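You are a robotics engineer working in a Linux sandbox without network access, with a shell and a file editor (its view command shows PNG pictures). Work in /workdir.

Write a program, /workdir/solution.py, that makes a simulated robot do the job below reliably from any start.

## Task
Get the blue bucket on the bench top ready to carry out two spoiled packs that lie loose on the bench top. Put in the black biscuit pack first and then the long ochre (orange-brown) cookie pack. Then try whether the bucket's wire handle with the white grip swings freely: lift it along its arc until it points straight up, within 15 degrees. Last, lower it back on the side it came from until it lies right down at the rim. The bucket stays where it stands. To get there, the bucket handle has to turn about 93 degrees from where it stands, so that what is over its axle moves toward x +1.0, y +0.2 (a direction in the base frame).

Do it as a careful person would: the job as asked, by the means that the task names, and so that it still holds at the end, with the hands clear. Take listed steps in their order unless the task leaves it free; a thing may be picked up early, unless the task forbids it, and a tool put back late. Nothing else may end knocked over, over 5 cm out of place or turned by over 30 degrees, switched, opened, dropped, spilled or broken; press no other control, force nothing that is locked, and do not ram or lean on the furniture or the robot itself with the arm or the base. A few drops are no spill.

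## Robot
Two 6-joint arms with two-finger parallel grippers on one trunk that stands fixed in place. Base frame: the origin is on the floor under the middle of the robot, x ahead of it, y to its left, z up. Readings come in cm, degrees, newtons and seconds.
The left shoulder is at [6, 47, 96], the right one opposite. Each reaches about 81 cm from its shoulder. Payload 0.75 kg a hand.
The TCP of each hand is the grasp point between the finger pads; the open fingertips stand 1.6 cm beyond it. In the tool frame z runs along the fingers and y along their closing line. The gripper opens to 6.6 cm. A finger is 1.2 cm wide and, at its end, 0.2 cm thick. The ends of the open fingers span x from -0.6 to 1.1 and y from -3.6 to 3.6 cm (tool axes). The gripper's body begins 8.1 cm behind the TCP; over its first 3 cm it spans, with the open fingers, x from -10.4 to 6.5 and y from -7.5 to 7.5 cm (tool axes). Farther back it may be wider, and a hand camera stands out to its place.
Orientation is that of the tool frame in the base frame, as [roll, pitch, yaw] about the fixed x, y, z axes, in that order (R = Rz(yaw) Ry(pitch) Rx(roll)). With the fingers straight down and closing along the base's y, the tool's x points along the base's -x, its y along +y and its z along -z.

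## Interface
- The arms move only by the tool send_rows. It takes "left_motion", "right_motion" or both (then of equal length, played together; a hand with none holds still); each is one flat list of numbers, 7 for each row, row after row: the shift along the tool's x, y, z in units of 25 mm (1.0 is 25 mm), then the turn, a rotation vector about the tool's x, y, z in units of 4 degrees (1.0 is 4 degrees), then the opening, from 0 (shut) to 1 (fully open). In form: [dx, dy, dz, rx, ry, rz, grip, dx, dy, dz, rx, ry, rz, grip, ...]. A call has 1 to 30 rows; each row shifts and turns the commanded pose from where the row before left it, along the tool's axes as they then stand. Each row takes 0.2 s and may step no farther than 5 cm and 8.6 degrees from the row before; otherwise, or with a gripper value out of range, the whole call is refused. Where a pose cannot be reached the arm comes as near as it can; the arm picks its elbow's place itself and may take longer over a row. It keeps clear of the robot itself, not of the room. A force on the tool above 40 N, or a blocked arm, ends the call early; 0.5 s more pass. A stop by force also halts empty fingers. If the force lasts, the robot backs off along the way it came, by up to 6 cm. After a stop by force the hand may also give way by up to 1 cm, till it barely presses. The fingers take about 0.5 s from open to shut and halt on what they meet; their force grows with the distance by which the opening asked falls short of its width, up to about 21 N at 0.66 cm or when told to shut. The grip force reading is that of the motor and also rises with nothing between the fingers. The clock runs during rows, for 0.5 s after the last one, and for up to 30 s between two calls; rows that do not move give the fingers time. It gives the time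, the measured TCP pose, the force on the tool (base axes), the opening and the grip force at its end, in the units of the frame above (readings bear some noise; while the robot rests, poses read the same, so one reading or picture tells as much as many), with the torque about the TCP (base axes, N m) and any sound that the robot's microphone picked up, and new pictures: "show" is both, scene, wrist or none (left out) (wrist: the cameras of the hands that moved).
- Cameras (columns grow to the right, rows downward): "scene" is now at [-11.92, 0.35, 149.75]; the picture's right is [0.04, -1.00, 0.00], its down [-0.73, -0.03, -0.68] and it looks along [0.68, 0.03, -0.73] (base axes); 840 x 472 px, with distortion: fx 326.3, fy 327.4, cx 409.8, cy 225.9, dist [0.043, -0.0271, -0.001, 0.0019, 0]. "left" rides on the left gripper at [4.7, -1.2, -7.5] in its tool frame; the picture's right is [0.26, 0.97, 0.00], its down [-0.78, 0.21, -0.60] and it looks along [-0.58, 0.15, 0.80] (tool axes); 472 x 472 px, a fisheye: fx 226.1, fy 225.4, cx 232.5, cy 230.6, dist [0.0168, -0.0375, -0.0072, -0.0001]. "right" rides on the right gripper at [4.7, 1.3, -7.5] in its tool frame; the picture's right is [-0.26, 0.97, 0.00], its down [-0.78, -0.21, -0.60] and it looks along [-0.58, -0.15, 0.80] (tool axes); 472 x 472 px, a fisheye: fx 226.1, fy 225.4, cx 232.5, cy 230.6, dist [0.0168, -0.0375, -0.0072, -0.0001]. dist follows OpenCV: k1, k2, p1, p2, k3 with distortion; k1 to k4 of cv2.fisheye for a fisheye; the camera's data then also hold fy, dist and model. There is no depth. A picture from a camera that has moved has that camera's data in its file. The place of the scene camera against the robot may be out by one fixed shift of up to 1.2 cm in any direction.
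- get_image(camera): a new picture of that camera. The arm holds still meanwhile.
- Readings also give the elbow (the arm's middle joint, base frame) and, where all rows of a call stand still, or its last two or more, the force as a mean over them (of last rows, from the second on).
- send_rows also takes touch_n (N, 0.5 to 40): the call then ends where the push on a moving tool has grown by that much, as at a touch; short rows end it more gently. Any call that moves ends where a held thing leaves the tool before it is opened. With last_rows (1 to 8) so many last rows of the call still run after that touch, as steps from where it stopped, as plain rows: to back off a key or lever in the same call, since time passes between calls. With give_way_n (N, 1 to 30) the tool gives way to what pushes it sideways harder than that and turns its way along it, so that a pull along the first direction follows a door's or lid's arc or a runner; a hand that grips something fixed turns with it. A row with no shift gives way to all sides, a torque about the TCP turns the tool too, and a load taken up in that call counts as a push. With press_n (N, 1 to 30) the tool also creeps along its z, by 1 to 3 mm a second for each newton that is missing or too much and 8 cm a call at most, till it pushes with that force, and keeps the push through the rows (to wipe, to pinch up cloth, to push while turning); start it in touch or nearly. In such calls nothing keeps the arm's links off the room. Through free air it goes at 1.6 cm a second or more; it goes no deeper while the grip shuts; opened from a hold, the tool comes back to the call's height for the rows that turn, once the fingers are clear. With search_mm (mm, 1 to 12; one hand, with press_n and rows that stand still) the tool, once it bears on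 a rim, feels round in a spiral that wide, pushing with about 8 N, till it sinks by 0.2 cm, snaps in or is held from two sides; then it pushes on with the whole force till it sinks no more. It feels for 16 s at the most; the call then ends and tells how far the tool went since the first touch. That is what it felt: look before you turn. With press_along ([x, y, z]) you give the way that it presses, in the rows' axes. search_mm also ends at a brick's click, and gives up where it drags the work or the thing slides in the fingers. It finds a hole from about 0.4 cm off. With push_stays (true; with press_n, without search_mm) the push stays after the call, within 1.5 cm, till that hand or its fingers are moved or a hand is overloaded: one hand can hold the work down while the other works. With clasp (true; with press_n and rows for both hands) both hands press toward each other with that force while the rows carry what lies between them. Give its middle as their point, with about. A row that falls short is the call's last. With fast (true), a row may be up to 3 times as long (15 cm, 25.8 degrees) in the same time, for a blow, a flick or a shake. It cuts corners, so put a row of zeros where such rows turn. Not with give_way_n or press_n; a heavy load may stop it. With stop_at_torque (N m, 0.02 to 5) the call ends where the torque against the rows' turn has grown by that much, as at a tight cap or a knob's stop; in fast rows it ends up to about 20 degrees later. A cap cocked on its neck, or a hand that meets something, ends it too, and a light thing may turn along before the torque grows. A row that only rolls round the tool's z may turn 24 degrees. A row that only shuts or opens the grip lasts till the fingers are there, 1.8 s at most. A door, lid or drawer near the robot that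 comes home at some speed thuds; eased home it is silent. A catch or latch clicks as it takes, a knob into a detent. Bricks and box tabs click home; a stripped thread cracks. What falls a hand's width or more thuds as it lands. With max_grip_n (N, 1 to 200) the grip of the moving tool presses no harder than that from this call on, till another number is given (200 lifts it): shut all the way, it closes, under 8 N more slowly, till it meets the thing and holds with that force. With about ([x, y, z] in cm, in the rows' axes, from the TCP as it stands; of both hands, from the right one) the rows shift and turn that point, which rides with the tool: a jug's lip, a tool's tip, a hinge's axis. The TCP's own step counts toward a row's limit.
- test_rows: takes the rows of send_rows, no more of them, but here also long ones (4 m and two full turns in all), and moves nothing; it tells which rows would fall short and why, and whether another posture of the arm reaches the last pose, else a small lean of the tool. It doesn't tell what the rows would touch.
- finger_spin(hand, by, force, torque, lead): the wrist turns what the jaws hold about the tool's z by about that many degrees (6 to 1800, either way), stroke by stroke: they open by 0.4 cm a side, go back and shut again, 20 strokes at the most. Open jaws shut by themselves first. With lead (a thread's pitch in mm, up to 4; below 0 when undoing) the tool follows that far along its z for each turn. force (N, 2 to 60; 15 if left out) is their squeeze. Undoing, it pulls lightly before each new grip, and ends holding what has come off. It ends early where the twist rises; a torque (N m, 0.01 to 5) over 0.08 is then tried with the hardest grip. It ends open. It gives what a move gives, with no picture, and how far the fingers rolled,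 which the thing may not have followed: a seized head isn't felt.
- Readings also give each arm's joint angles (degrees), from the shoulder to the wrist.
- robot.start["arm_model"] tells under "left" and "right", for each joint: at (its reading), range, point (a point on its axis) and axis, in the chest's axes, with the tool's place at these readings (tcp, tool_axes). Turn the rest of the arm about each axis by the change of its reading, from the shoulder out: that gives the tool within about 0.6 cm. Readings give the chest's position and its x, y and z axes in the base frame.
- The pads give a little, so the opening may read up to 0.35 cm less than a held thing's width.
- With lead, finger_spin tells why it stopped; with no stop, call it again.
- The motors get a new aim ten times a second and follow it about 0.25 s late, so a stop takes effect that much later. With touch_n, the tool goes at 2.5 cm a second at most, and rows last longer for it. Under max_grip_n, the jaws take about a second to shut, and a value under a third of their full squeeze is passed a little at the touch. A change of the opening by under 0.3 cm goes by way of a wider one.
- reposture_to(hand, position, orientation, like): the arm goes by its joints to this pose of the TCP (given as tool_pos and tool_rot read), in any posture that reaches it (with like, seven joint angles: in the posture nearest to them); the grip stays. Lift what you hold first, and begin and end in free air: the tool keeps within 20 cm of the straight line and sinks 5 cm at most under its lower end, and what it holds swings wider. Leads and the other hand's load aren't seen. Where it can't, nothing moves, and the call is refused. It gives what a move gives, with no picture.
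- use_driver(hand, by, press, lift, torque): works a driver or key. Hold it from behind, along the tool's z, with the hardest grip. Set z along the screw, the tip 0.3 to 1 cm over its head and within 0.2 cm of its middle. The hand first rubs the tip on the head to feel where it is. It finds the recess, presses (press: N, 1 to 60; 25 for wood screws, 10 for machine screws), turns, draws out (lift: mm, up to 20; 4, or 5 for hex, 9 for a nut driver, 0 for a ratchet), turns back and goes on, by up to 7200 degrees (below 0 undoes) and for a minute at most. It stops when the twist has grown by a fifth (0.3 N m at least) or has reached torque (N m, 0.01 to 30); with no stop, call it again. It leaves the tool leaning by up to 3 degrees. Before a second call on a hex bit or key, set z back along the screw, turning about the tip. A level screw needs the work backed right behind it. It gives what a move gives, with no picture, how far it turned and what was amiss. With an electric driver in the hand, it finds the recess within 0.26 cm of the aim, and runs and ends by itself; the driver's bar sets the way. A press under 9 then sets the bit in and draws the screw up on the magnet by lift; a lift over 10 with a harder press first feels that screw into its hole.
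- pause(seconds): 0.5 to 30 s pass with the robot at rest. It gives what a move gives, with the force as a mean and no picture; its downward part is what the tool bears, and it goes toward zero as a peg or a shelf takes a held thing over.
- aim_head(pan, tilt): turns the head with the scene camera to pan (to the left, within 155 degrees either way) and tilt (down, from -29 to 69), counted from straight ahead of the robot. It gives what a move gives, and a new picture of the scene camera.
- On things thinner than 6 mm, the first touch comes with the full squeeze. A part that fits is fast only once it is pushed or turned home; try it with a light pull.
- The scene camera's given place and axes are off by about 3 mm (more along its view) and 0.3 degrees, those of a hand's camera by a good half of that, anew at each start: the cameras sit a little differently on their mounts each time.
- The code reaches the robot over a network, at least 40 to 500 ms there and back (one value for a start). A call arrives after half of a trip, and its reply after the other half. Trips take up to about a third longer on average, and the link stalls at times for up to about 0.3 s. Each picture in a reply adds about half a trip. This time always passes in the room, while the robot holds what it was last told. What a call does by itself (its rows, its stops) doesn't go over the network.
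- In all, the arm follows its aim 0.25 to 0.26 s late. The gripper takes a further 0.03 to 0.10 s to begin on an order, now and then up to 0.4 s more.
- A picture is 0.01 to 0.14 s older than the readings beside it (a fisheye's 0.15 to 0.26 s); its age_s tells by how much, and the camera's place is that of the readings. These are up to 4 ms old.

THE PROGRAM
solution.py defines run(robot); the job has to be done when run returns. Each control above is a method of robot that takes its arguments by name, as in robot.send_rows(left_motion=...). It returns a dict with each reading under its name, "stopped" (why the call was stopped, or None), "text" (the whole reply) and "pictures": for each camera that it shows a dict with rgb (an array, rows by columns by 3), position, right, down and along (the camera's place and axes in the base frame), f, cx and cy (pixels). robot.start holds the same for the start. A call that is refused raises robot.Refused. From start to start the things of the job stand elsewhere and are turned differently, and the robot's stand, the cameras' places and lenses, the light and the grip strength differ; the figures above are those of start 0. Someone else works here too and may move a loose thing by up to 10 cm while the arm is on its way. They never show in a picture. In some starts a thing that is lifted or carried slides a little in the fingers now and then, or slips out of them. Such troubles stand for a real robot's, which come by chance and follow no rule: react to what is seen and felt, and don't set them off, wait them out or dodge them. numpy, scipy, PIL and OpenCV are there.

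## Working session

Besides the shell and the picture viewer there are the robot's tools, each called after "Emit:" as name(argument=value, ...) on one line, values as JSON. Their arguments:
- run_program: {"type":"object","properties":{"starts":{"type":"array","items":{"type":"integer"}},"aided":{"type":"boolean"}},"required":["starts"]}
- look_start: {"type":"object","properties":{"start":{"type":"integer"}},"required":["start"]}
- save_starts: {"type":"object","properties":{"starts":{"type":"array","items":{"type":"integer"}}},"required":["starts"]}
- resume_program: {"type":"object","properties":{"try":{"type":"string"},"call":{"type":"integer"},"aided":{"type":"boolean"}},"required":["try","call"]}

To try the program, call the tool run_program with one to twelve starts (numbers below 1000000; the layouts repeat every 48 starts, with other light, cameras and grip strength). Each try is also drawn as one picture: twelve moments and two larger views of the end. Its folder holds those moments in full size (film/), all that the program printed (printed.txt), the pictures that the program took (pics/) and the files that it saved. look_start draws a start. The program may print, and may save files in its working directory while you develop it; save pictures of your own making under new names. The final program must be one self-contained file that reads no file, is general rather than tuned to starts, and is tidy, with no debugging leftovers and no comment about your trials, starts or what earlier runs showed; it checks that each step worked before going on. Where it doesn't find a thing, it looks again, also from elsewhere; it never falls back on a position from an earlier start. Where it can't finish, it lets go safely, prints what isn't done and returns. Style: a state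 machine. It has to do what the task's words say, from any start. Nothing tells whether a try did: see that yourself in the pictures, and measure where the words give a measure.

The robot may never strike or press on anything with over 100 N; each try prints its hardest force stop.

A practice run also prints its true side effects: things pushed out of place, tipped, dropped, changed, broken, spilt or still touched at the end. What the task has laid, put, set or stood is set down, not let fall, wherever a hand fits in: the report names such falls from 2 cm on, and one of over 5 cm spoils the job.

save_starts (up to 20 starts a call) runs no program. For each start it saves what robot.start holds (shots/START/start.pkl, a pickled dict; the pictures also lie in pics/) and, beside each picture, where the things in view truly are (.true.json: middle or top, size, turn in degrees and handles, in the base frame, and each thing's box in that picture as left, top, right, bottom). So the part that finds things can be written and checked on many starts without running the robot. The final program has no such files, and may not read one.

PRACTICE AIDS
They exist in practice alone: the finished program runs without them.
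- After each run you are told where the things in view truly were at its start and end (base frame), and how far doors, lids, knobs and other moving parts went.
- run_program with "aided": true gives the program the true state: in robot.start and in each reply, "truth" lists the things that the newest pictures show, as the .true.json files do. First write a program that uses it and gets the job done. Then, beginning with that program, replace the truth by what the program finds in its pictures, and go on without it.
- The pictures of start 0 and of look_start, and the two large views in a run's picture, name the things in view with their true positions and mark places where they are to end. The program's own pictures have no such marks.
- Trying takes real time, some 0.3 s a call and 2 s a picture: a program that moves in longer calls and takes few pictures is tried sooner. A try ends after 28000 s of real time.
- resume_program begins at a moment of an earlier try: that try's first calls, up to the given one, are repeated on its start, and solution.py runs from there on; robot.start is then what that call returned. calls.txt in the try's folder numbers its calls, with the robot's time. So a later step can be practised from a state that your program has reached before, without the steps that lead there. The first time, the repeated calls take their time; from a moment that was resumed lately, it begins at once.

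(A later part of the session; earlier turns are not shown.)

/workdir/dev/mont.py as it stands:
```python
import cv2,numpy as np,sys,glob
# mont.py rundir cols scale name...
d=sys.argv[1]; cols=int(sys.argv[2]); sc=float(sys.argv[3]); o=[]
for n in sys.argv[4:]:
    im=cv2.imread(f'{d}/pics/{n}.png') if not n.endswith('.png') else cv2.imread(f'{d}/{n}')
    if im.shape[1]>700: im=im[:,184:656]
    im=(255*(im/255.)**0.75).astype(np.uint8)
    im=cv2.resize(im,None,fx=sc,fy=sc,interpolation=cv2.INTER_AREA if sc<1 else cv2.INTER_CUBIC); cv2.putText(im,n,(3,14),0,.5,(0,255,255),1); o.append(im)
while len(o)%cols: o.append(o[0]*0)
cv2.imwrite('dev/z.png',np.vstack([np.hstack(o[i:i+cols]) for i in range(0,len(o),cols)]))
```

```bash
cd /workdir; for s in 6 19 24; do echo == $s; tail -n +5 runs/022_start$s/log.txt | grep -v "^Pack\|^ *\[ *[-0-9. ]*\]*,*$\|^       \[" | sed -e 's/ trim .*//' | cut -c1-200 | head -32; done;  ls runs/022_start24/pics/*.png | xargs -n1 basename | tr '\n' ' '; ls runs/022_start19/pics/*.png | xargs -n1 basename | tr '\n' ' '
```

```text
== 6
Hold(slope=90, camera_down=True, depth=2.2) [4.390618123468179, 4.384814580021497] 9.48612570124717 8.96027201908477
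Hold(slope=70, camera_down=True, depth=2.2) [4.390618123468176, 3.7456774794150043] 9.481757130967395 8.886017987064307
Hold(slope=70, camera_down=False, depth=2.2) [4.390618123468171, 2.9033474221224305] 9.512102128646186 9.050450053772664
seen [ 37.12 -34.17  88.8 ] 162.55537399081663 -> (array([ 36.98, -34.32,  88.8 ]), np.float64(169.99405612852647))
seen [ 36.98 -34.32  88.8 ] 169.99405612852647 -> (array([ 37.07, -34.09,  88.8 ]), np.float64(167.87035821960023))
at right t 89.2 p [ 36.61 -34.1   90.51] err  f [1.5, 2.7, 7.9] w 6.6 0.1 q [ 31.  -5. 130. -20.  42.  57.]
      centre [36.1, -33.8, 88.7] top None in tool [1.15 0.18 1.5 ] planned [0.23 0.   1.62]
shut right t 91.7 p [ 36.51 -34.19  90.32] err  f [-2.9, -1.4, 2.2] w 2.32 21.9 q [ 31.  -5. 130. -20.  42.  56.]
      centre [36.1, -33.9, 88.7] top 93.0 in tool [0.98 0.19 1.37] planned [0.23 0.   1.62]
lift right t 94.0 p [ 36.72 -34.14  95.23] err  f [-0.1, -1.4, -11.4] w 2.32 21.2 q [ 31.  -9. 124. -17.  52.  52.]
      centre [36.2, -33.9, 93.6] top 97.9 in tool [1.07 0.14 1.34] planned [0.23 0.   1.62]
over right t 106.0 p [ 46.29  -0.08 122.64] err  f [-6.2, -6.5, -3.5] w 2.32 21.5 q [50. 32. 24. -1. 72. 31.]
      centre [46.4, 0.8, 121.0] top 127.6 in tool [0.99 0.01 1.59] planned [0.23 0.   1.62]
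[50.01 46.43 38.71 -1.18 75.19 31.45] [46.45  0.6  96.08] [ 0.04 -0.16  0.99]
down right t 113.6 p [46.5   0.6  95.19] err  f [12.4, 13.5, 5.8] w 2.26 20.4 q [50. 47. 38. -1. 75. 32.]
      centre [46.2, 0.6, 93.6] top 97.9 in tool [ 0.73 -0.14  1.44] planned [0.23 0.   1.62]
loose right t 122.1 p [46.53  0.37 95.22] err  f [0.4, 1.3, 2.3] w 4.72 0.1 q [50. 48. 38. -1. 76. 32.]
      centre [46.8, 1.3, 89.1] top 93.0 in tool [ 1.2  -0.12  6.08] planned 
open right t 123.6 p [46.53  0.37 95.21] err  f [-7.1, -8.0, -2.2] w 6.6 0.0 q [50. 48. 38. -1. 76. 32.]
      centre [46.8, 1.3, 89.1] top 93.0 in tool [ 1.2  -0.12  6.07] planned 
peer [ 46.9   36.18  26.04   9.56  65.24 167.79] 2.0754034325193302
peer right t 139.9 p [ 48.51   2.73 116.42] err  f [-8.4, -9.2, -11.7] w 6.6 0.1 q [ 47.  38.  26.   9.  66. 168.]
      centre [46.8, 1.3, 89.1] top 93.0 in tool [-22.46  -1.23  15.67] planned 
{'name': 'chocolate biscuit pack', 'centre': [46.8, 1.3, 89.1], 'corners': [[54.3, 3.8, 92.6], [54.1, 4.3, 89.8], [39.2, -1.0, 86.3], [39.4, -1.6, 89.1]], 'top_z': 93.0}
Hold(slope=90, camera_down=True, depth=2.2) [4.390618123468168, -9.0] 9.092553174552487 9.13132134357582
Hold(slope=70, camera_down=True, depth=2.2) [4.390618123468173, -9.0] 9.180987611863296 9.455477975452865
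Hold(slope=70, camera_down=False, depth=2.2) [-9.0, 3.676759903288028] 9.506337179054622 9.767646304482739
seen [37.19 41.98 88.35] 168.29654371356025 -> (array([36.22, 42.25, 88.35]), np.float64(169.06673232881934))
seen [36.22 42.25 88.35] 169.06673232881934 -> (array([36.24, 42.21, 88.35]), np.float64(168.59360576266437))
at left t 165.3 p [36.23 42.18 89.49] err  f [2.6, -0.8, 7.2] w 6.6 0.1 q [ -9.  -1. 124.   0.  56.   2.]
      centre [36.6, 43.0, 88.3] top None in tool [-0.21  0.87  1.19] planned [0.   0.   1.15]
shut left t 170.6 p [36.18 42.2  89.28] err  f [2.3, -0.5, 5.8] w 2.76 6.8 q [ -9.  -0. 124.   0.  56.   2.]
== 19
Hold(slope=70, camera_down=True, depth=2.2) [-9.0, 1.3267927608379488] 9.768369400127458 9.178009980104662
Hold(slope=70, camera_down=False, depth=2.2) [-9.0, 1.1555767978859475] 9.771409532374893 9.345094981247684
seen [ 47.03 -20.63  88.8 ] 5.809254056542942 -> (array([ 48.97, -19.55,  88.8 ]), np.float64(10.950012228584086))
seen [ 48.97 -19.55  88.8 ] 10.950012228584086 -> (array([ 49.24, -19.59,  88.8 ]), np.float64(11.510542076228338))
at right t 87.5 p [ 48.87 -19.68  90.46] err  f [-2.8, 3.8, 14.5] w 6.59 0.0 q [ 36.  23.  91. -11.  48.  30.]
      centre [54.3, -15.7, 88.5] top 93.2 in tool [-5.08  2.81  3.93] planned [0.23 0.   1.62]
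shut right t 90.2 p [ 49.19 -20.78  89.85] err  f [-2.6, -0.7, 12.9] w 0.61 26.0 q [ 35.  23.  91. -11.  49.  30.]
      centre [55.6, -18.6, 88.6] top 93.1 in tool [-5.93  0.97  3.37] planned [0.23 0.   1.62]
lift right t 93.0 p [ 48.99 -20.36  94.1 ] err  f [0.1, -0.9, -9.2] w 0.07 24.0 q [ 35.  21.  87. -10.  56.  28.]
      centre [54.8, -21.9, 88.3] top 91.8 in tool [-3.24 -2.56  7.26] planned [0.23 0.   1.62]
== 24
Hold(slope=70, camera_down=True, depth=2.2) [0.34490268685467096, 1.2260107407267897] 8.569880987408832 7.934263430403206
Hold(slope=70, camera_down=False, depth=2.2) [-2.399840096716616, 1.0840013345201744] 8.569429706911455 8.016311295485522
seen [ 46.28 -29.63  88.8 ] 81.50045964633627 -> (array([ 47.62, -29.75,  88.8 ]), np.float64(77.98839635412804))
seen [ 47.62 -29.75  88.8 ] 77.98839635412804 -> (array([ 24.59, -20.25,  88.8 ]), np.float64(73.01569249225798))
at right t 88.7 p [ 24.47 -20.57  90.4 ] err  f [1.3, 0.9, 7.4] w 6.6 0.1 q [ 50.  -9. 134.  13.  37. 148.]
      centre [47.7, -29.7, 88.7] top None in tool [-2.41 24.88  0.94] planned [-0.23  0.    1.62]
shut right t 91.0 p [ 24.38 -20.56  90.22] err  f [-0.3, -0.8, 3.0] w 0.0 26.1 q [ 51.  -8. 134.  13.  37. 149.]
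      centre [47.7, -29.7, 88.7] top None in tool [-2.34 24.97  0.75] planned [-0.23  0.    1.62]
lift right t 93.2 p [ 24.52 -20.61  95.37] err  f [1.9, 1.0, -11.3] w 0.0 26.0 q [ 50. -14. 128.  10.  47. 152.]
      centre [47.7, -29.7, 88.7] top None in tool [-3.99 24.81  5.76] planned [-0.23  0.    1.62]
over right t 106.9 p [ 46.52  -3.81 124.91] err  f [-17.4, -19.0, -19.5] w 0.0 25.8 q [ 47.  25.  32.  -2.  70. -33.]
      centre [47.7, -29.7, 88.7] top None in tool [43.28  6.95  7.82] planned [-0.23  0.    1.62]
[ 46.59  42.42  46.91   0.    75.94 -31.18] [47.04 -3.62 95.13] [ 0.54 -0.13  0.83]
down right t 113.9 p [46.84 -3.64 94.97] err  f [4.5, 4.5, 4.8] w 0.0 25.9 q [ 47.  42.  47.  -1.  76. -31.]
      centre [47.7, -29.7, 88.7] top None in tool [26.15 -5.67  1.67] planned [-0.23  0.    1.62]
loose right t 122.2 p [46.69 -3.68 94.51] err  f [7.2, 7.6, 7.1] w 4.74 0.1 q [ 47.  43.  48.  -0.  76. -31.]
      centre [47.7, -29.7, 88.7] top None in tool [25.99 -5.85  1.4 ] planned 
open right t 123.7 p [46.65 -3.73 94.47] err  f [6.3, 7.8, 5.2] w 6.6 0.1 q [ 47.  43.  48.  -0.  76. -31.]
      centre [47.7, -29.7, 88.7] top None in tool [25.92 -5.87  1.46] planned 
peer [ 45.55  35.5   26.58   5.86  70.49 163.71] 1.2295500591483939
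peer right t 142.1 p [ 48.9   -0.16 117.16] err  f [-10.4, -10.3, -5.9] w 6.6 0.0 q [ 46.  36.  27.   5.  70. 164.]
      centre [47.7, -29.7, 88.7] top None in tool [-39.69  10.32   1.49] planned 
{'name': 'chocolate biscuit pack', 'centre': [47.7, -29.7, 88.7], 'size': [16.0, 4.5, 7.5], 'yaw': 81.0, 'tilt': 0, 'foot_top_z': [85.0, 92.5]}
000_left.png 000_right.png 000_scene.png 001_scene.png 005_left.png 009_left.png 014_left.png 018_left.png 025_right.png 029_right.png 033_right.png 037_right.png 043_right.png 046_right.png 053_right.png 057_right.png 059_right.png 063_right.png 067_right.png 071_right.png 073_right.png 076_right.png 080_right.png 086_right.png 087_right.png 000_left.png 000_right.png 000_scene.png 001_scene.png 005_left.png 009_left.png 013_left.png 017_left.png 025_right.png 029_right.png 033_right.png 037_right.png 043_right.png 046_right.png 055_right.png 058_right.png 061_right.png 
```

```bash
cd /workdir
python3 dev/mont.py runs/022_start19 3 0.85 043_right 046_right 055_right; cp dev/z.png dev/m0.png; python3 dev/mont.py runs/022_start24 3 0.85 043_right 046_right 053_right; cp dev/z.png dev/m1.png;  python3 dev/mont.py runs/022_start6 3 0.85 $(ls runs/022_start6/pics/*right.png | xargs -n1 basename | sed s/.png// | tail -4 | head -3); python3 -c "
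import cv2,numpy as np; cv2.imwrite('/workdir/dev/z.png',np.vstack([cv2.imread('/workdir/dev/%s.png'%n) for n in ('m0','m1','z')]))"; sed -n 32,45p runs/022_start19/calls.txt | tr '\n' ';'
```

```text
32 77.0 s get_image;33 78.7 s send_rows;34 79.8 s pause;35 79.9 s get_image;36 81.4 s send_rows;37 82.8 s send_rows;38 84.0 s send_rows;39 85.2 s send_rows;40 86.4 s send_rows;41 87.5 s send_rows;42 87.6 s get_image;43 89.1 s send_rows;44 90.2 s pause;45 90.3 s get_image;
```

View /workdir/dev/z.png

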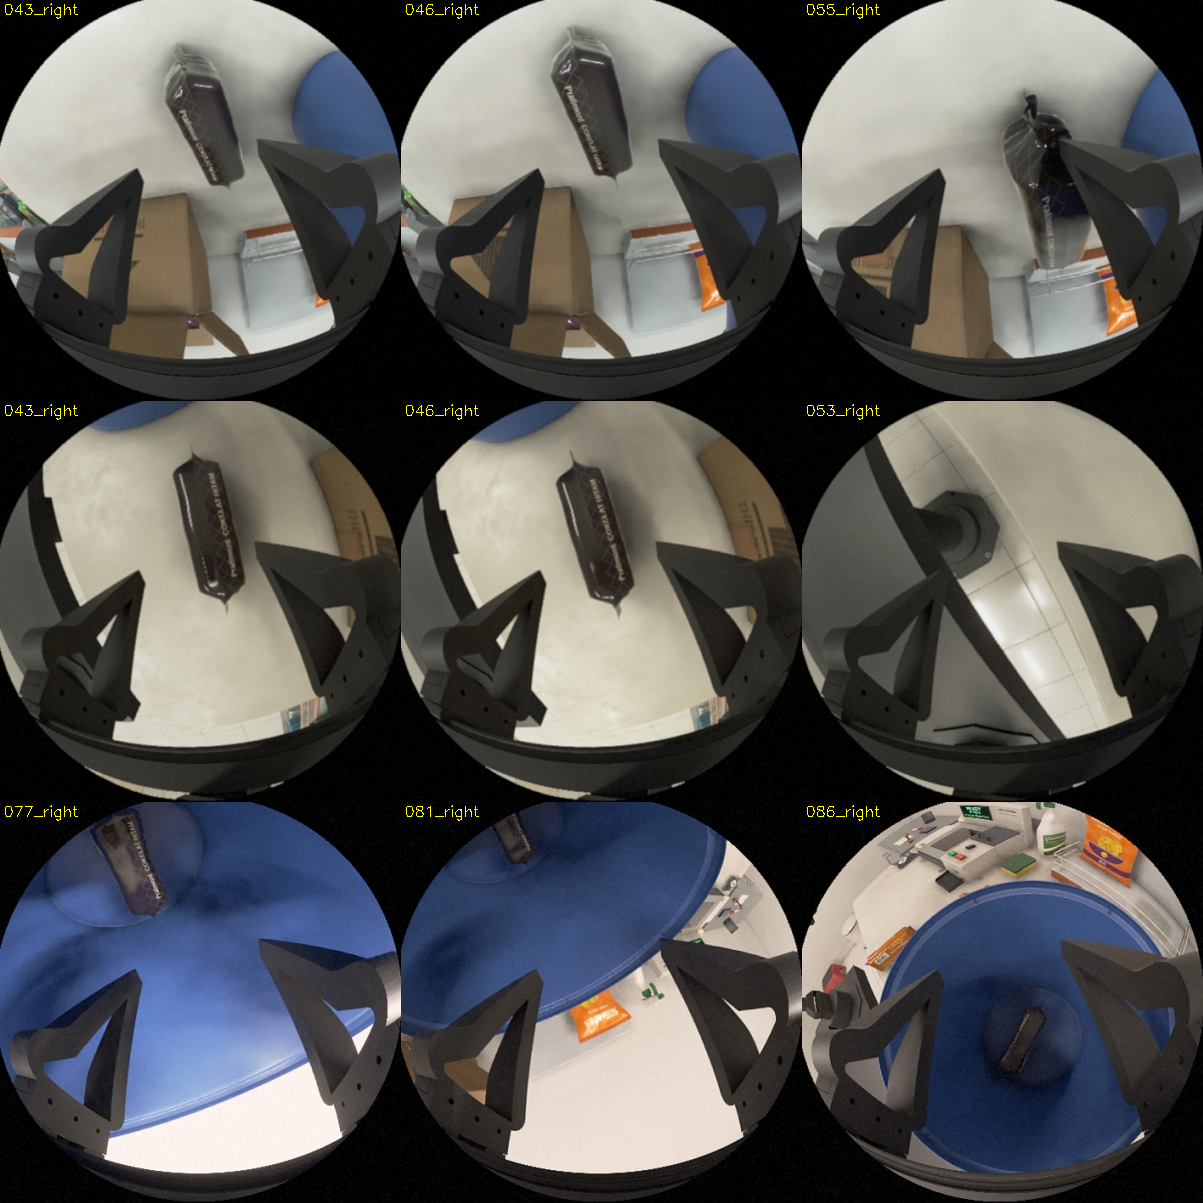

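```bash
cd /workdir; ls dev dev/src; wc -l dev/src/*
```

```text
dev:
aid.py
build.sh
cal.pkl
cam0.py
e1.py
e10.py
e11.py
e2.py
e3.py
e4.py
e5.py
e6.py
e7.py
e8.py
e9.py
fitb.py
lib0.py
load.py
m0.png
m1.png
m2.png
m3.png
m4.png
m5.png
mont.py
optplace.py
ovl.py
scenecams.pkl
sh.py
src
src_old
summ.py
t1.py
t10.py
t11.py
t12.py
t13.py
t14.py
t15.py
t16.py
t17.py
t18.py
t19.py
t2.py
t20.py
t21.py
t22.py
t23.py
t24.py
t25.py
t26.py
t27.py
t28.py
t29.py
t3.py
t4.py
t5.py
t6.py
t6b.py
t7.py
t8.py
t9.py
t_shape.py
tmp.pkl
tw.py
z.png
zoom.py

dev/src:
00_head.py
10_geom.py
20_things.py
30_see.py
35_survey.py
37_find.py
40_plan.py
45_handle.py
50_arm.py
   14 dev/src/00_head.py
  247 dev/src/10_geom.py
  145 dev/src/20_things.py
  158 dev/src/30_see.py
  116 dev/src/35_survey.py
   94 dev/src/37_find.py
  201 dev/src/40_plan.py
   99 dev/src/45_handle.py
  120 dev/src/50_arm.py
 1194 total
```

```bash
cd /workdir; cat dev/src/00_head.py dev/src/10_geom.py dev/src/20_things.py
```

```text
"""Put the black pack and then the ochre pack into the blue bucket, and swing its handle up and back.

Lengths are in cm and angles in degrees, in the robot's base frame unless said otherwise.
"""
from dataclasses import dataclass, replace

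import cv2
import numpy as np
from scipy.ndimage import binary_fill_holes, map_coordinates
from scipy.optimize import least_squares, minimize
from scipy.spatial.transform import Rotation

UP = np.array([0.0, 0.0, 1.0])
BENCH_Z = 85.0


# ---------------------------------------------------------------- geometry

def unit(v):
    v = np.asarray(v, float)
    return v / np.linalg.norm(v, axis=-1, keepdims=True)


def wrap(angle, period=360.0):
    return (angle + period / 2) % period - period / 2


def heading(angle):
    """Level unit vectors with these compass angles."""
    a = np.radians(angle)
    return np.stack([np.cos(a), np.sin(a), np.zeros_like(a)], -1)


def bearing(v):
    return np.degrees(np.arctan2(v[..., 1], v[..., 0]))


def turn(axis, angle):
    """Rotation matrices about a coordinate axis (0, 1 or 2)."""
    a = np.radians(np.asarray(angle, float))
    i, j = (axis + 1) % 3, (axis + 2) % 3
    m = np.zeros(a.shape + (3, 3))
    m[..., axis, axis] = 1
    m[..., i, i] = m[..., j, j] = np.cos(a)
    m[..., j, i] = np.sin(a)
    m[..., i, j] = -np.sin(a)
    return m


def from_rotvec(v):
    return Rotation.from_rotvec(v, degrees=True).as_matrix()


def to_rotvec(m):
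    return Rotation.from_matrix(m).as_rotvec(degrees=True)


def inverse(m):
    return np.swapaxes(m, -1, -2)


def apply(m, v):
    return (m @ np.asarray(v, float)[..., None])[..., 0]


def carried(points, origin, axes):
    """Points of a body, for each of its poses."""
    return points @ inverse(axes) + origin[..., None, :]


def between(a, b, count):
    """Evenly spaced vectors from a to b."""
    share = np.linspace(0, 1, count)[:, None]
    return a[..., None, :] * (1 - share) + b[..., None, :] * share


def box_edges(low, high, step=2.0):
    """Points along the edges of a box."""
    ticks = [np.linspace(a, b, int(np.ceil((b - a) / step)) + 1) for a, b in zip(low, high)]
    grid = np.stack(np.meshgrid(*ticks), -1).reshape(-1, 3)
    return grid[(np.isclose(grid, low) | np.isclose(grid, high)).sum(1) >= 2]


def box_distance(p, low, high):
    """Signed distance of points from a box."""
    d = [np.maximum(a - p[..., i], p[..., i] - b) for i, (a, b) in enumerate(zip(low, high))]
    deepest = np.maximum(np.maximum(d[0], d[1]), d[2])
    return np.where(deepest < 0, deepest, np.sqrt(sum(np.maximum(c, 0) ** 2 for c in d)))


# ---------------------------------------------------------------- the arms' kinematics and shape

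SHOULDER = {"left": np.array([6.0, 47.0, 96.0]), "right": np.array([6.0, -47.0, 96.0])}
UPPER_ARM = np.array([5.955, 0.0, 30.0])
FOREARM, HAND_LENGTH, WRIST_REACH, FULL_OPENING = 30.0, 20.0, 60.5, 6.6
# Waist, shoulder, elbow, forearm roll, wrist pitch, wrist roll: kept off the stops and the singular postures.
JOINT_LOW = np.array([-150.0, -70.0, 24.5, -168.0, 12.0, -168.0])
JOINT_HIGH = np.array([150.0, 66.0, 160.0, 168.0, 121.0, 168.0])
HOME = np.array([0.0, -19.2, 90.7, 0.0, 108.5, 0.0])

FOREARM_SHAPE = box_edges((-1.7, -1.7, 2), (1.7, 1.7, 20))
WRIST_MOTOR_SHAPE = np.vstack([box_edges((-1.9, -2.5, -5), (1.9, 2.5, 1.3)),
                               box_edges((-1.9, -2.5, -10), (1.9, 4.0, -5))])
WRIST_SHAPE = box_edges((-2.2, -2.8, -1.2), (2.0, 2.8, 7))
PALM_SHAPE = np.vstack([box_edges((-2.2, -7.3, -10.2), (2.6, 7.3, -7.2), 2.5),
                        box_edges((-10.4, -2.2, -13), (-6, 2.2, -8.6), 2.3),
                        box_edges((3.7, -2.3, -9.3), (6.3, 2.3, -7.2), 2.7),
                        box_edges((-2.2, -2.2, -14), (2.6, 2.2, -11), 3)])
# One finger, with y counted from its tip's inner face.
FINGER_SHAPE = np.array([(x, y, z) for z, xs, ys in ((1.6, (-0.6, 1.1), (0.1,)),
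                                                    (0.0, (-0.9, 1.4), (0.1, 0.9)),
                                                    (-2.0, (-1.5, 2.1), (0.3, 1.9)),
                                                    (-4.0, (-2.1, 2.9), (0.5, 2.8)),
                                                    (-6.0, (-2.3, 3.2), (0.7, 3.1))) for x in xs for y in ys])


def link_poses(side, q):
    """Origin and axes of the forearm, the wrist motor, the wrist and the tool, for joint angles q."""
    q = np.asarray(q, float)
    waist = turn(2, q[..., 0])
    elbow = SHOULDER[side] + waist @ turn(1, q[..., 1]) @ UPPER_ARM
    forearm = waist @ turn(1, q[..., 1] + q[..., 2])
    wrist = elbow + FOREARM * forearm[..., 2]
    rolled = forearm @ turn(2, q[..., 3])
    pitched = rolled @ turn(1, q[..., 4])
    tool = pitched @ turn(2, q[..., 5])
    return (elbow, forearm), (wrist, rolled), (wrist, pitched), (wrist + HAND_LENGTH * tool[..., 2], tool)


def tool_pose(side, q):
    return link_poses(side, q)[-1]


def joints_for(side, pos, axes):
    """Joint angles for tool poses, elbow up; NaN where the wrist is out of reach."""
    v = pos - HAND_LENGTH * axes[..., 2] - SHOULDER[side]
    d, upper = np.linalg.norm(v, axis=-1), np.linalg.norm(UPPER_ARM)
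    offset = np.degrees(np.arctan2(UPPER_ARM[0], UPPER_ARM[2]))
    with np.errstate(invalid="ignore"):
        at_shoulder = np.degrees(np.arccos((upper ** 2 + d ** 2 - FOREARM ** 2) / (2 * upper * d)))
        at_wrist = np.degrees(np.arccos((FOREARM ** 2 + d ** 2 - upper ** 2) / (2 * FOREARM * d)))
    waist = bearing(v)
    shoulder = np.degrees(np.arccos(v[..., 2] / d)) - at_shoulder - offset
    elbow = at_shoulder + at_wrist + offset
    m = inverse(turn(2, waist) @ turn(1, shoulder + elbow)) @ axes
    roll = np.degrees(np.arctan2(m[..., 1, 2], m[..., 0, 2]))
    pitch = np.degrees(np.arccos(np.clip(m[..., 2, 2], -1, 1)))
    twist = np.degrees(np.arctan2(m[..., 2, 1], -m[..., 2, 0]))
    return np.stack([waist, shoulder, elbow, roll, pitch, twist], -1)


def loads(side, q):
    """How hard the hand's weight bears on the shoulder and on the elbow, with 1 for a level arm."""
    (elbow, _), _, _, (pos, axes) = link_poses(side, q)
    palm, out = pos - 10 * axes[..., 2], heading(q[..., 0])
    return ((palm - SHOULDER[side]) * out).sum(-1) / 60, ((palm - elbow) * out).sum(-1) / 40


def joint_errors(side, q, errors):
    """How far the joints truly stand from their readings: six offsets, and the sag of the shoulder and the elbow."""
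    sag = np.zeros(np.shape(q))
    sag[..., 1:3] = errors[6:] * np.stack(loads(side, q), -1)
    return errors[:6] + sag


def command_lead(side, q, sense):
    """How far a command has to lie beyond a posture to get the soft joints there, against friction and weight."""
    lead = np.zeros(np.shape(q)) + sense * [0.15, 0.4, 0.43, 0.11, 0.32, 0.15] + [0, 0.8, -0.05, 0, -0.15, 0]
    lead[..., 1] += (sense[1] - 2.65) * loads(side, q)[0]
    return lead


def friction_force(side, q):
    """The force (N) that friction alone makes the arm read while shoulder and elbow turn in opposite senses."""
    lever = FOREARM / 100 * np.sin(np.radians(q[..., 2] - 11.2) / 2)
    return (2.58 + 2.0 * loads(side, q)[0]) * lever / (lever ** 2 + 0.06 ** 2)


def overstrain(side, path):
    """By how much friction may bring the force reading too near the robot's limit along each series of postures."""
    steps = np.diff(path, axis=-2)
    opposed = steps[..., 2] * np.sign(steps[..., 1]) < 0.08 * np.abs(steps[..., 1])
    return np.nan_to_num(opposed * np.maximum(friction_force(side, path[..., 1:, :]) - 33.5, 0)).max(-1)


def joint_slack(q):
    """How far postures are inside the joint limits (negative outside of them)."""
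    return np.nan_to_num(np.minimum(q - JOINT_LOW, JOINT_HIGH - q).min(-1), nan=-99.0)


def followable(q):
    """Whether the arm can pass through each series of postures (the last axis but one) without a jump."""
    return (joint_slack(q).min(-1) >= 0) & (np.nan_to_num(np.abs(np.diff(q, axis=-2))).max((-1, -2)) < 60)


def finger_points(opening):
    finger = FINGER_SHAPE + [0, opening / 2, 0]
    return np.vstack([finger, finger * [1, -1, 1]])


def arm_points(side, q):
    """Points on the outline of the arm from the elbow to the palm."""
    shapes = FOREARM_SHAPE, WRIST_MOTOR_SHAPE, WRIST_SHAPE, PALM_SHAPE
    return np.concatenate([carried(s, *pose) for s, pose in zip(shapes, link_poses(side, q))], -2)


# ---------------------------------------------------------------- cameras

def camera_axes(cam):
    return np.array([cam["right"], cam["down"], cam["along"]])


def placed(cam, position, rotation):
    """The camera at another place, and turned."""
    return dict(cam, position=position, **{key: rotation @ cam[key] for key in ("right", "down", "along")})


def project(cam, points):
    """The pixels of points."""
    p = (np.asarray(points, float) - cam["position"]) @ camera_axes(cam).T
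    x, y, z, k = p[..., 0], p[..., 1], p[..., 2], cam["dist"]
    if cam["model"] == "fisheye":
        r = np.hypot(x, y) + 1e-9
        t = np.arctan2(r, z)
        t2 = np.minimum(t, 1.2) ** 2
        s = t * (1 + t2 * (k[0] + t2 * (k[1] + t2 * (k[2] + t2 * k[3])))) / r
        u, v = x * s, y * s
    else:
        x, y = x / np.maximum(z, 1.0), y / np.maximum(z, 1.0)
        r2 = np.minimum(x * x + y * y, 2.5)
        s = 1 + r2 * (k[0] + r2 * (k[1] + r2 * k[4]))
        u = x * s + 2 * k[2] * x * y + k[3] * (r2 + 2 * x * x)
        v = y * s + 2 * k[3] * x * y + k[2] * (r2 + 2 * y * y)
    return np.stack([cam["f"] * u + cam["cx"], cam["fy"] * v + cam["cy"]], -1)


def sight_lines(cam, pixels):
    """Unit directions along which these pixels look."""
    pixels = np.asarray(pixels, float)
    u, v, k = (pixels[..., 0] - cam["cx"]) / cam["f"], (pixels[..., 1] - cam["cy"]) / cam["fy"], cam["dist"]
    if cam["model"] == "fisheye":
        t = r = np.hypot(u, v) + 1e-9
        for _ in range(8):
            t2 = np.minimum(t, 1.2) ** 2
            t = r / (1 + t2 * (k[0] + t2 * (k[1] + t2 * (k[2] + t2 * k[3]))))
        d = np.stack([u / r * np.sin(t), v / r * np.sin(t), np.cos(t)], -1)
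    else:
        x, y = u, v
        for _ in range(8):
            r2 = np.minimum(x * x + y * y, 2.5)
            s = 1 + r2 * (k[0] + r2 * (k[1] + r2 * k[4]))
            x, y = ((u - 2 * k[2] * x * y - k[3] * (r2 + 2 * x * x)) / s,
                    (v - 2 * k[3] * x * y - k[2] * (r2 + 2 * y * y)) / s)
        d = unit(np.stack([x, y, np.ones_like(x)], -1))
    return d @ camera_axes(cam)


def on_level(cam, pixels, z):
    """Where the sight lines of pixels meet the level plane at height z."""
    d = sight_lines(cam, pixels)
    return cam["position"] + d * ((z - cam["position"][2]) / np.minimum(d[..., 2:], -1e-3))


# ---------------------------------------------------------------- the things on the bench

@dataclass(frozen=True, eq=False)
class Box:
    centre: np.ndarray
    axes: np.ndarray
    size: np.ndarray

    @classmethod
    def between(cls, low, high):
        return cls((np.array(low) + high) / 2, np.eye(3), np.array(high, float) - low)

    def distance(self, p):
        return box_distance((p - self.centre) @ self.axes, -self.size / 2, self.size / 2)


# What stands at the back of the bench and beside it, from the middle of the carton's front foot.
FIXTURES = (Box.between((0, -12.2, 0), (36, 12.2, 20)),                                          # carton
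            Box(np.array([-4.7, 0, 23.4]), turn(1, 38.0), np.array([11.8, 24.4, 0.6])),          # its front flap
            Box(np.array([18, 16.1, 24.7]), turn(0, 51.0), np.array([36, 12.3, 0.6])),           # its left flap
            Box.between((-12, -90, -40), (50, -24, 70)),                                         # shelf
            Box.between((13, 22, 0), (45, 82, 32)),                                              # rack and bottle
            Box.between((-5.5, 57, 0), (13, 93, 4.5)),                                           # cloth and tray
            Box.between((2, 81, 0), (40, 135, 23)))                                              # till
BENCH_FRONT, BENCH_RIGHT = -36.7, -26.0

FLOOR_Z, AXLE_Z, RIM_Z = BENCH_Z + 0.6, BENCH_Z + 24.5, BENCH_Z + 26.5
FOOT_RADIUS, WALL_SLOPE, RIM_RADIUS, WIRE_RADIUS = 10.3, 0.11, 13.9, 14.6
REST_LIFT, GRIP_SPAN = -3.0, 17.0


@dataclass(frozen=True, eq=False)
class Bucket:
    """Its foot's middle, and the bearing of the side on which the handle rests."""
    foot: np.ndarray
    yaw: float

    @property
    def axle(self):
        return self.foot + (AXLE_Z - BENCH_Z) * UP

    def handle_axes(self, lift):
        """Towards the grip, along the axle and the way the grip moves, with the handle lifted from level."""
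        return turn(2, self.yaw) @ turn(1, -np.asarray(lift, float))

    def wire(self, along, lift):
        """The point of the wire that lies this many degrees from the middle of the grip."""
        return self.axle + apply(self.handle_axes(lift), WIRE_RADIUS * heading(along))

    def polar(self, p):
        return np.hypot(p[..., 0] - self.foot[0], p[..., 1] - self.foot[1]), p[..., 2]

    def outside(self, p):
        """Distance from the bucket taken as a solid, without the handle."""
        r, z = self.polar(p)
        over = z - RIM_Z
        wall = r - FOOT_RADIUS - WALL_SLOPE * (np.minimum(z, RIM_Z) - BENCH_Z)
        body = np.hypot(np.maximum(wall, 0), np.maximum(over, 0)) + np.minimum(np.maximum(wall, over), 0)
        return np.minimum(body, np.hypot(r - RIM_RADIUS + 0.5, over + 0.55) - 0.55)

    def inside(self, p):
        """Distance from the wall and the rim for what is in the bucket or over it."""
        r, z = self.polar(p)
        over = z - RIM_Z
        wall = FOOT_RADIUS - 0.35 + WALL_SLOPE * (np.minimum(z, RIM_Z) - BENCH_Z) - r
        return np.hypot(np.maximum(wall, 0), np.maximum(over, 0)) + np.minimum(np.maximum(wall, over), 0)


@dataclass(frozen=True)
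class Kind:
    name: str
    length: float
    thickness: float
    width: float


BLACK = Kind("black biscuit pack", 15.6, 4.0, 7.6)
OCHRE = Kind("ochre cookie pack", 17.0, 4.5, 6.7)


@dataclass(frozen=True, eq=False)
class Pack:
    """Its axes run along its length, its thickness and its width."""
    kind: Kind
    centre: np.ndarray
    axes: np.ndarray

    @classmethod
    def resting(cls, kind, x, y, yaw, flat=False):
        """On the bench, on its narrow side or flat."""
        height = kind.thickness if flat else kind.width
        return cls(kind, np.array([x, y, BENCH_Z + height / 2]), turn(2, yaw) @ turn(0, 90.0 * flat))

    @property
    def flat(self):
        return abs(self.axes[2, 1]) > 0.7

    @property
    def yaw(self):
        return bearing(self.axes[:, 0])

    @property
    def box(self):
        return Box(self.centre, self.axes, np.array([self.kind.length, self.kind.thickness, self.kind.width]))

    def outline(self):
        """Points on the wrapper: a rounded body and a crimped fin at each end."""
        k = self.kind
        ring = heading(np.arange(22.5, 360, 45))[:, [2, 0, 1]] * [0, k.thickness / 1.9, k.width / 1.9]
        body = [ring + [x, 0, 0] for x in np.linspace(-1, 1, 5) * (k.length / 2 - 1.6)]
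        fins = [[(x * k.length / 2, 0, z * k.width / 2.3) for x in (-1, 1) for z in (-1, 0, 1)]]
        return self.centre + np.vstack(body + fins) @ self.axes.T

    def seen_from(self, origin, axes):
        return Pack(self.kind, (self.centre - origin) @ axes, axes.T @ self.axes)

    def moved_to(self, origin, axes):
        return Pack(self.kind, origin + axes @ self.centre, axes @ self.axes)


@dataclass(frozen=True, eq=False)
class World:
    """What the arms have to keep off."""
    bucket: Bucket
    carton: np.ndarray
    packs: tuple = ()

    def without(self, kind):
        return replace(self, packs=tuple(p for p in self.packs if p.kind is not kind))

    def around(self, p):
        """Distance from all but the bench top and the bucket, less a margin for where the fixtures stand."""
        d = [box.distance(p - self.carton) - 1.0 for box in FIXTURES] + [k.box.distance(p) for k in self.packs]
        return np.min(d, 0)

    def clearance(self, p):
        r, z = self.bucket.polar(p)
        handle = np.hypot(r - WIRE_RADIUS, z - AXLE_Z + 0.5) - 1.0
        return np.min([self.around(p), self.bucket.outside(p), handle], 0)

    def on_bench(self, p):
        """How far points lie within the front and the right edge of the bench top."""
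        return np.minimum(p[..., 0] - self.carton[0] - BENCH_FRONT, p[..., 1] - self.carton[1] - BENCH_RIGHT)
```

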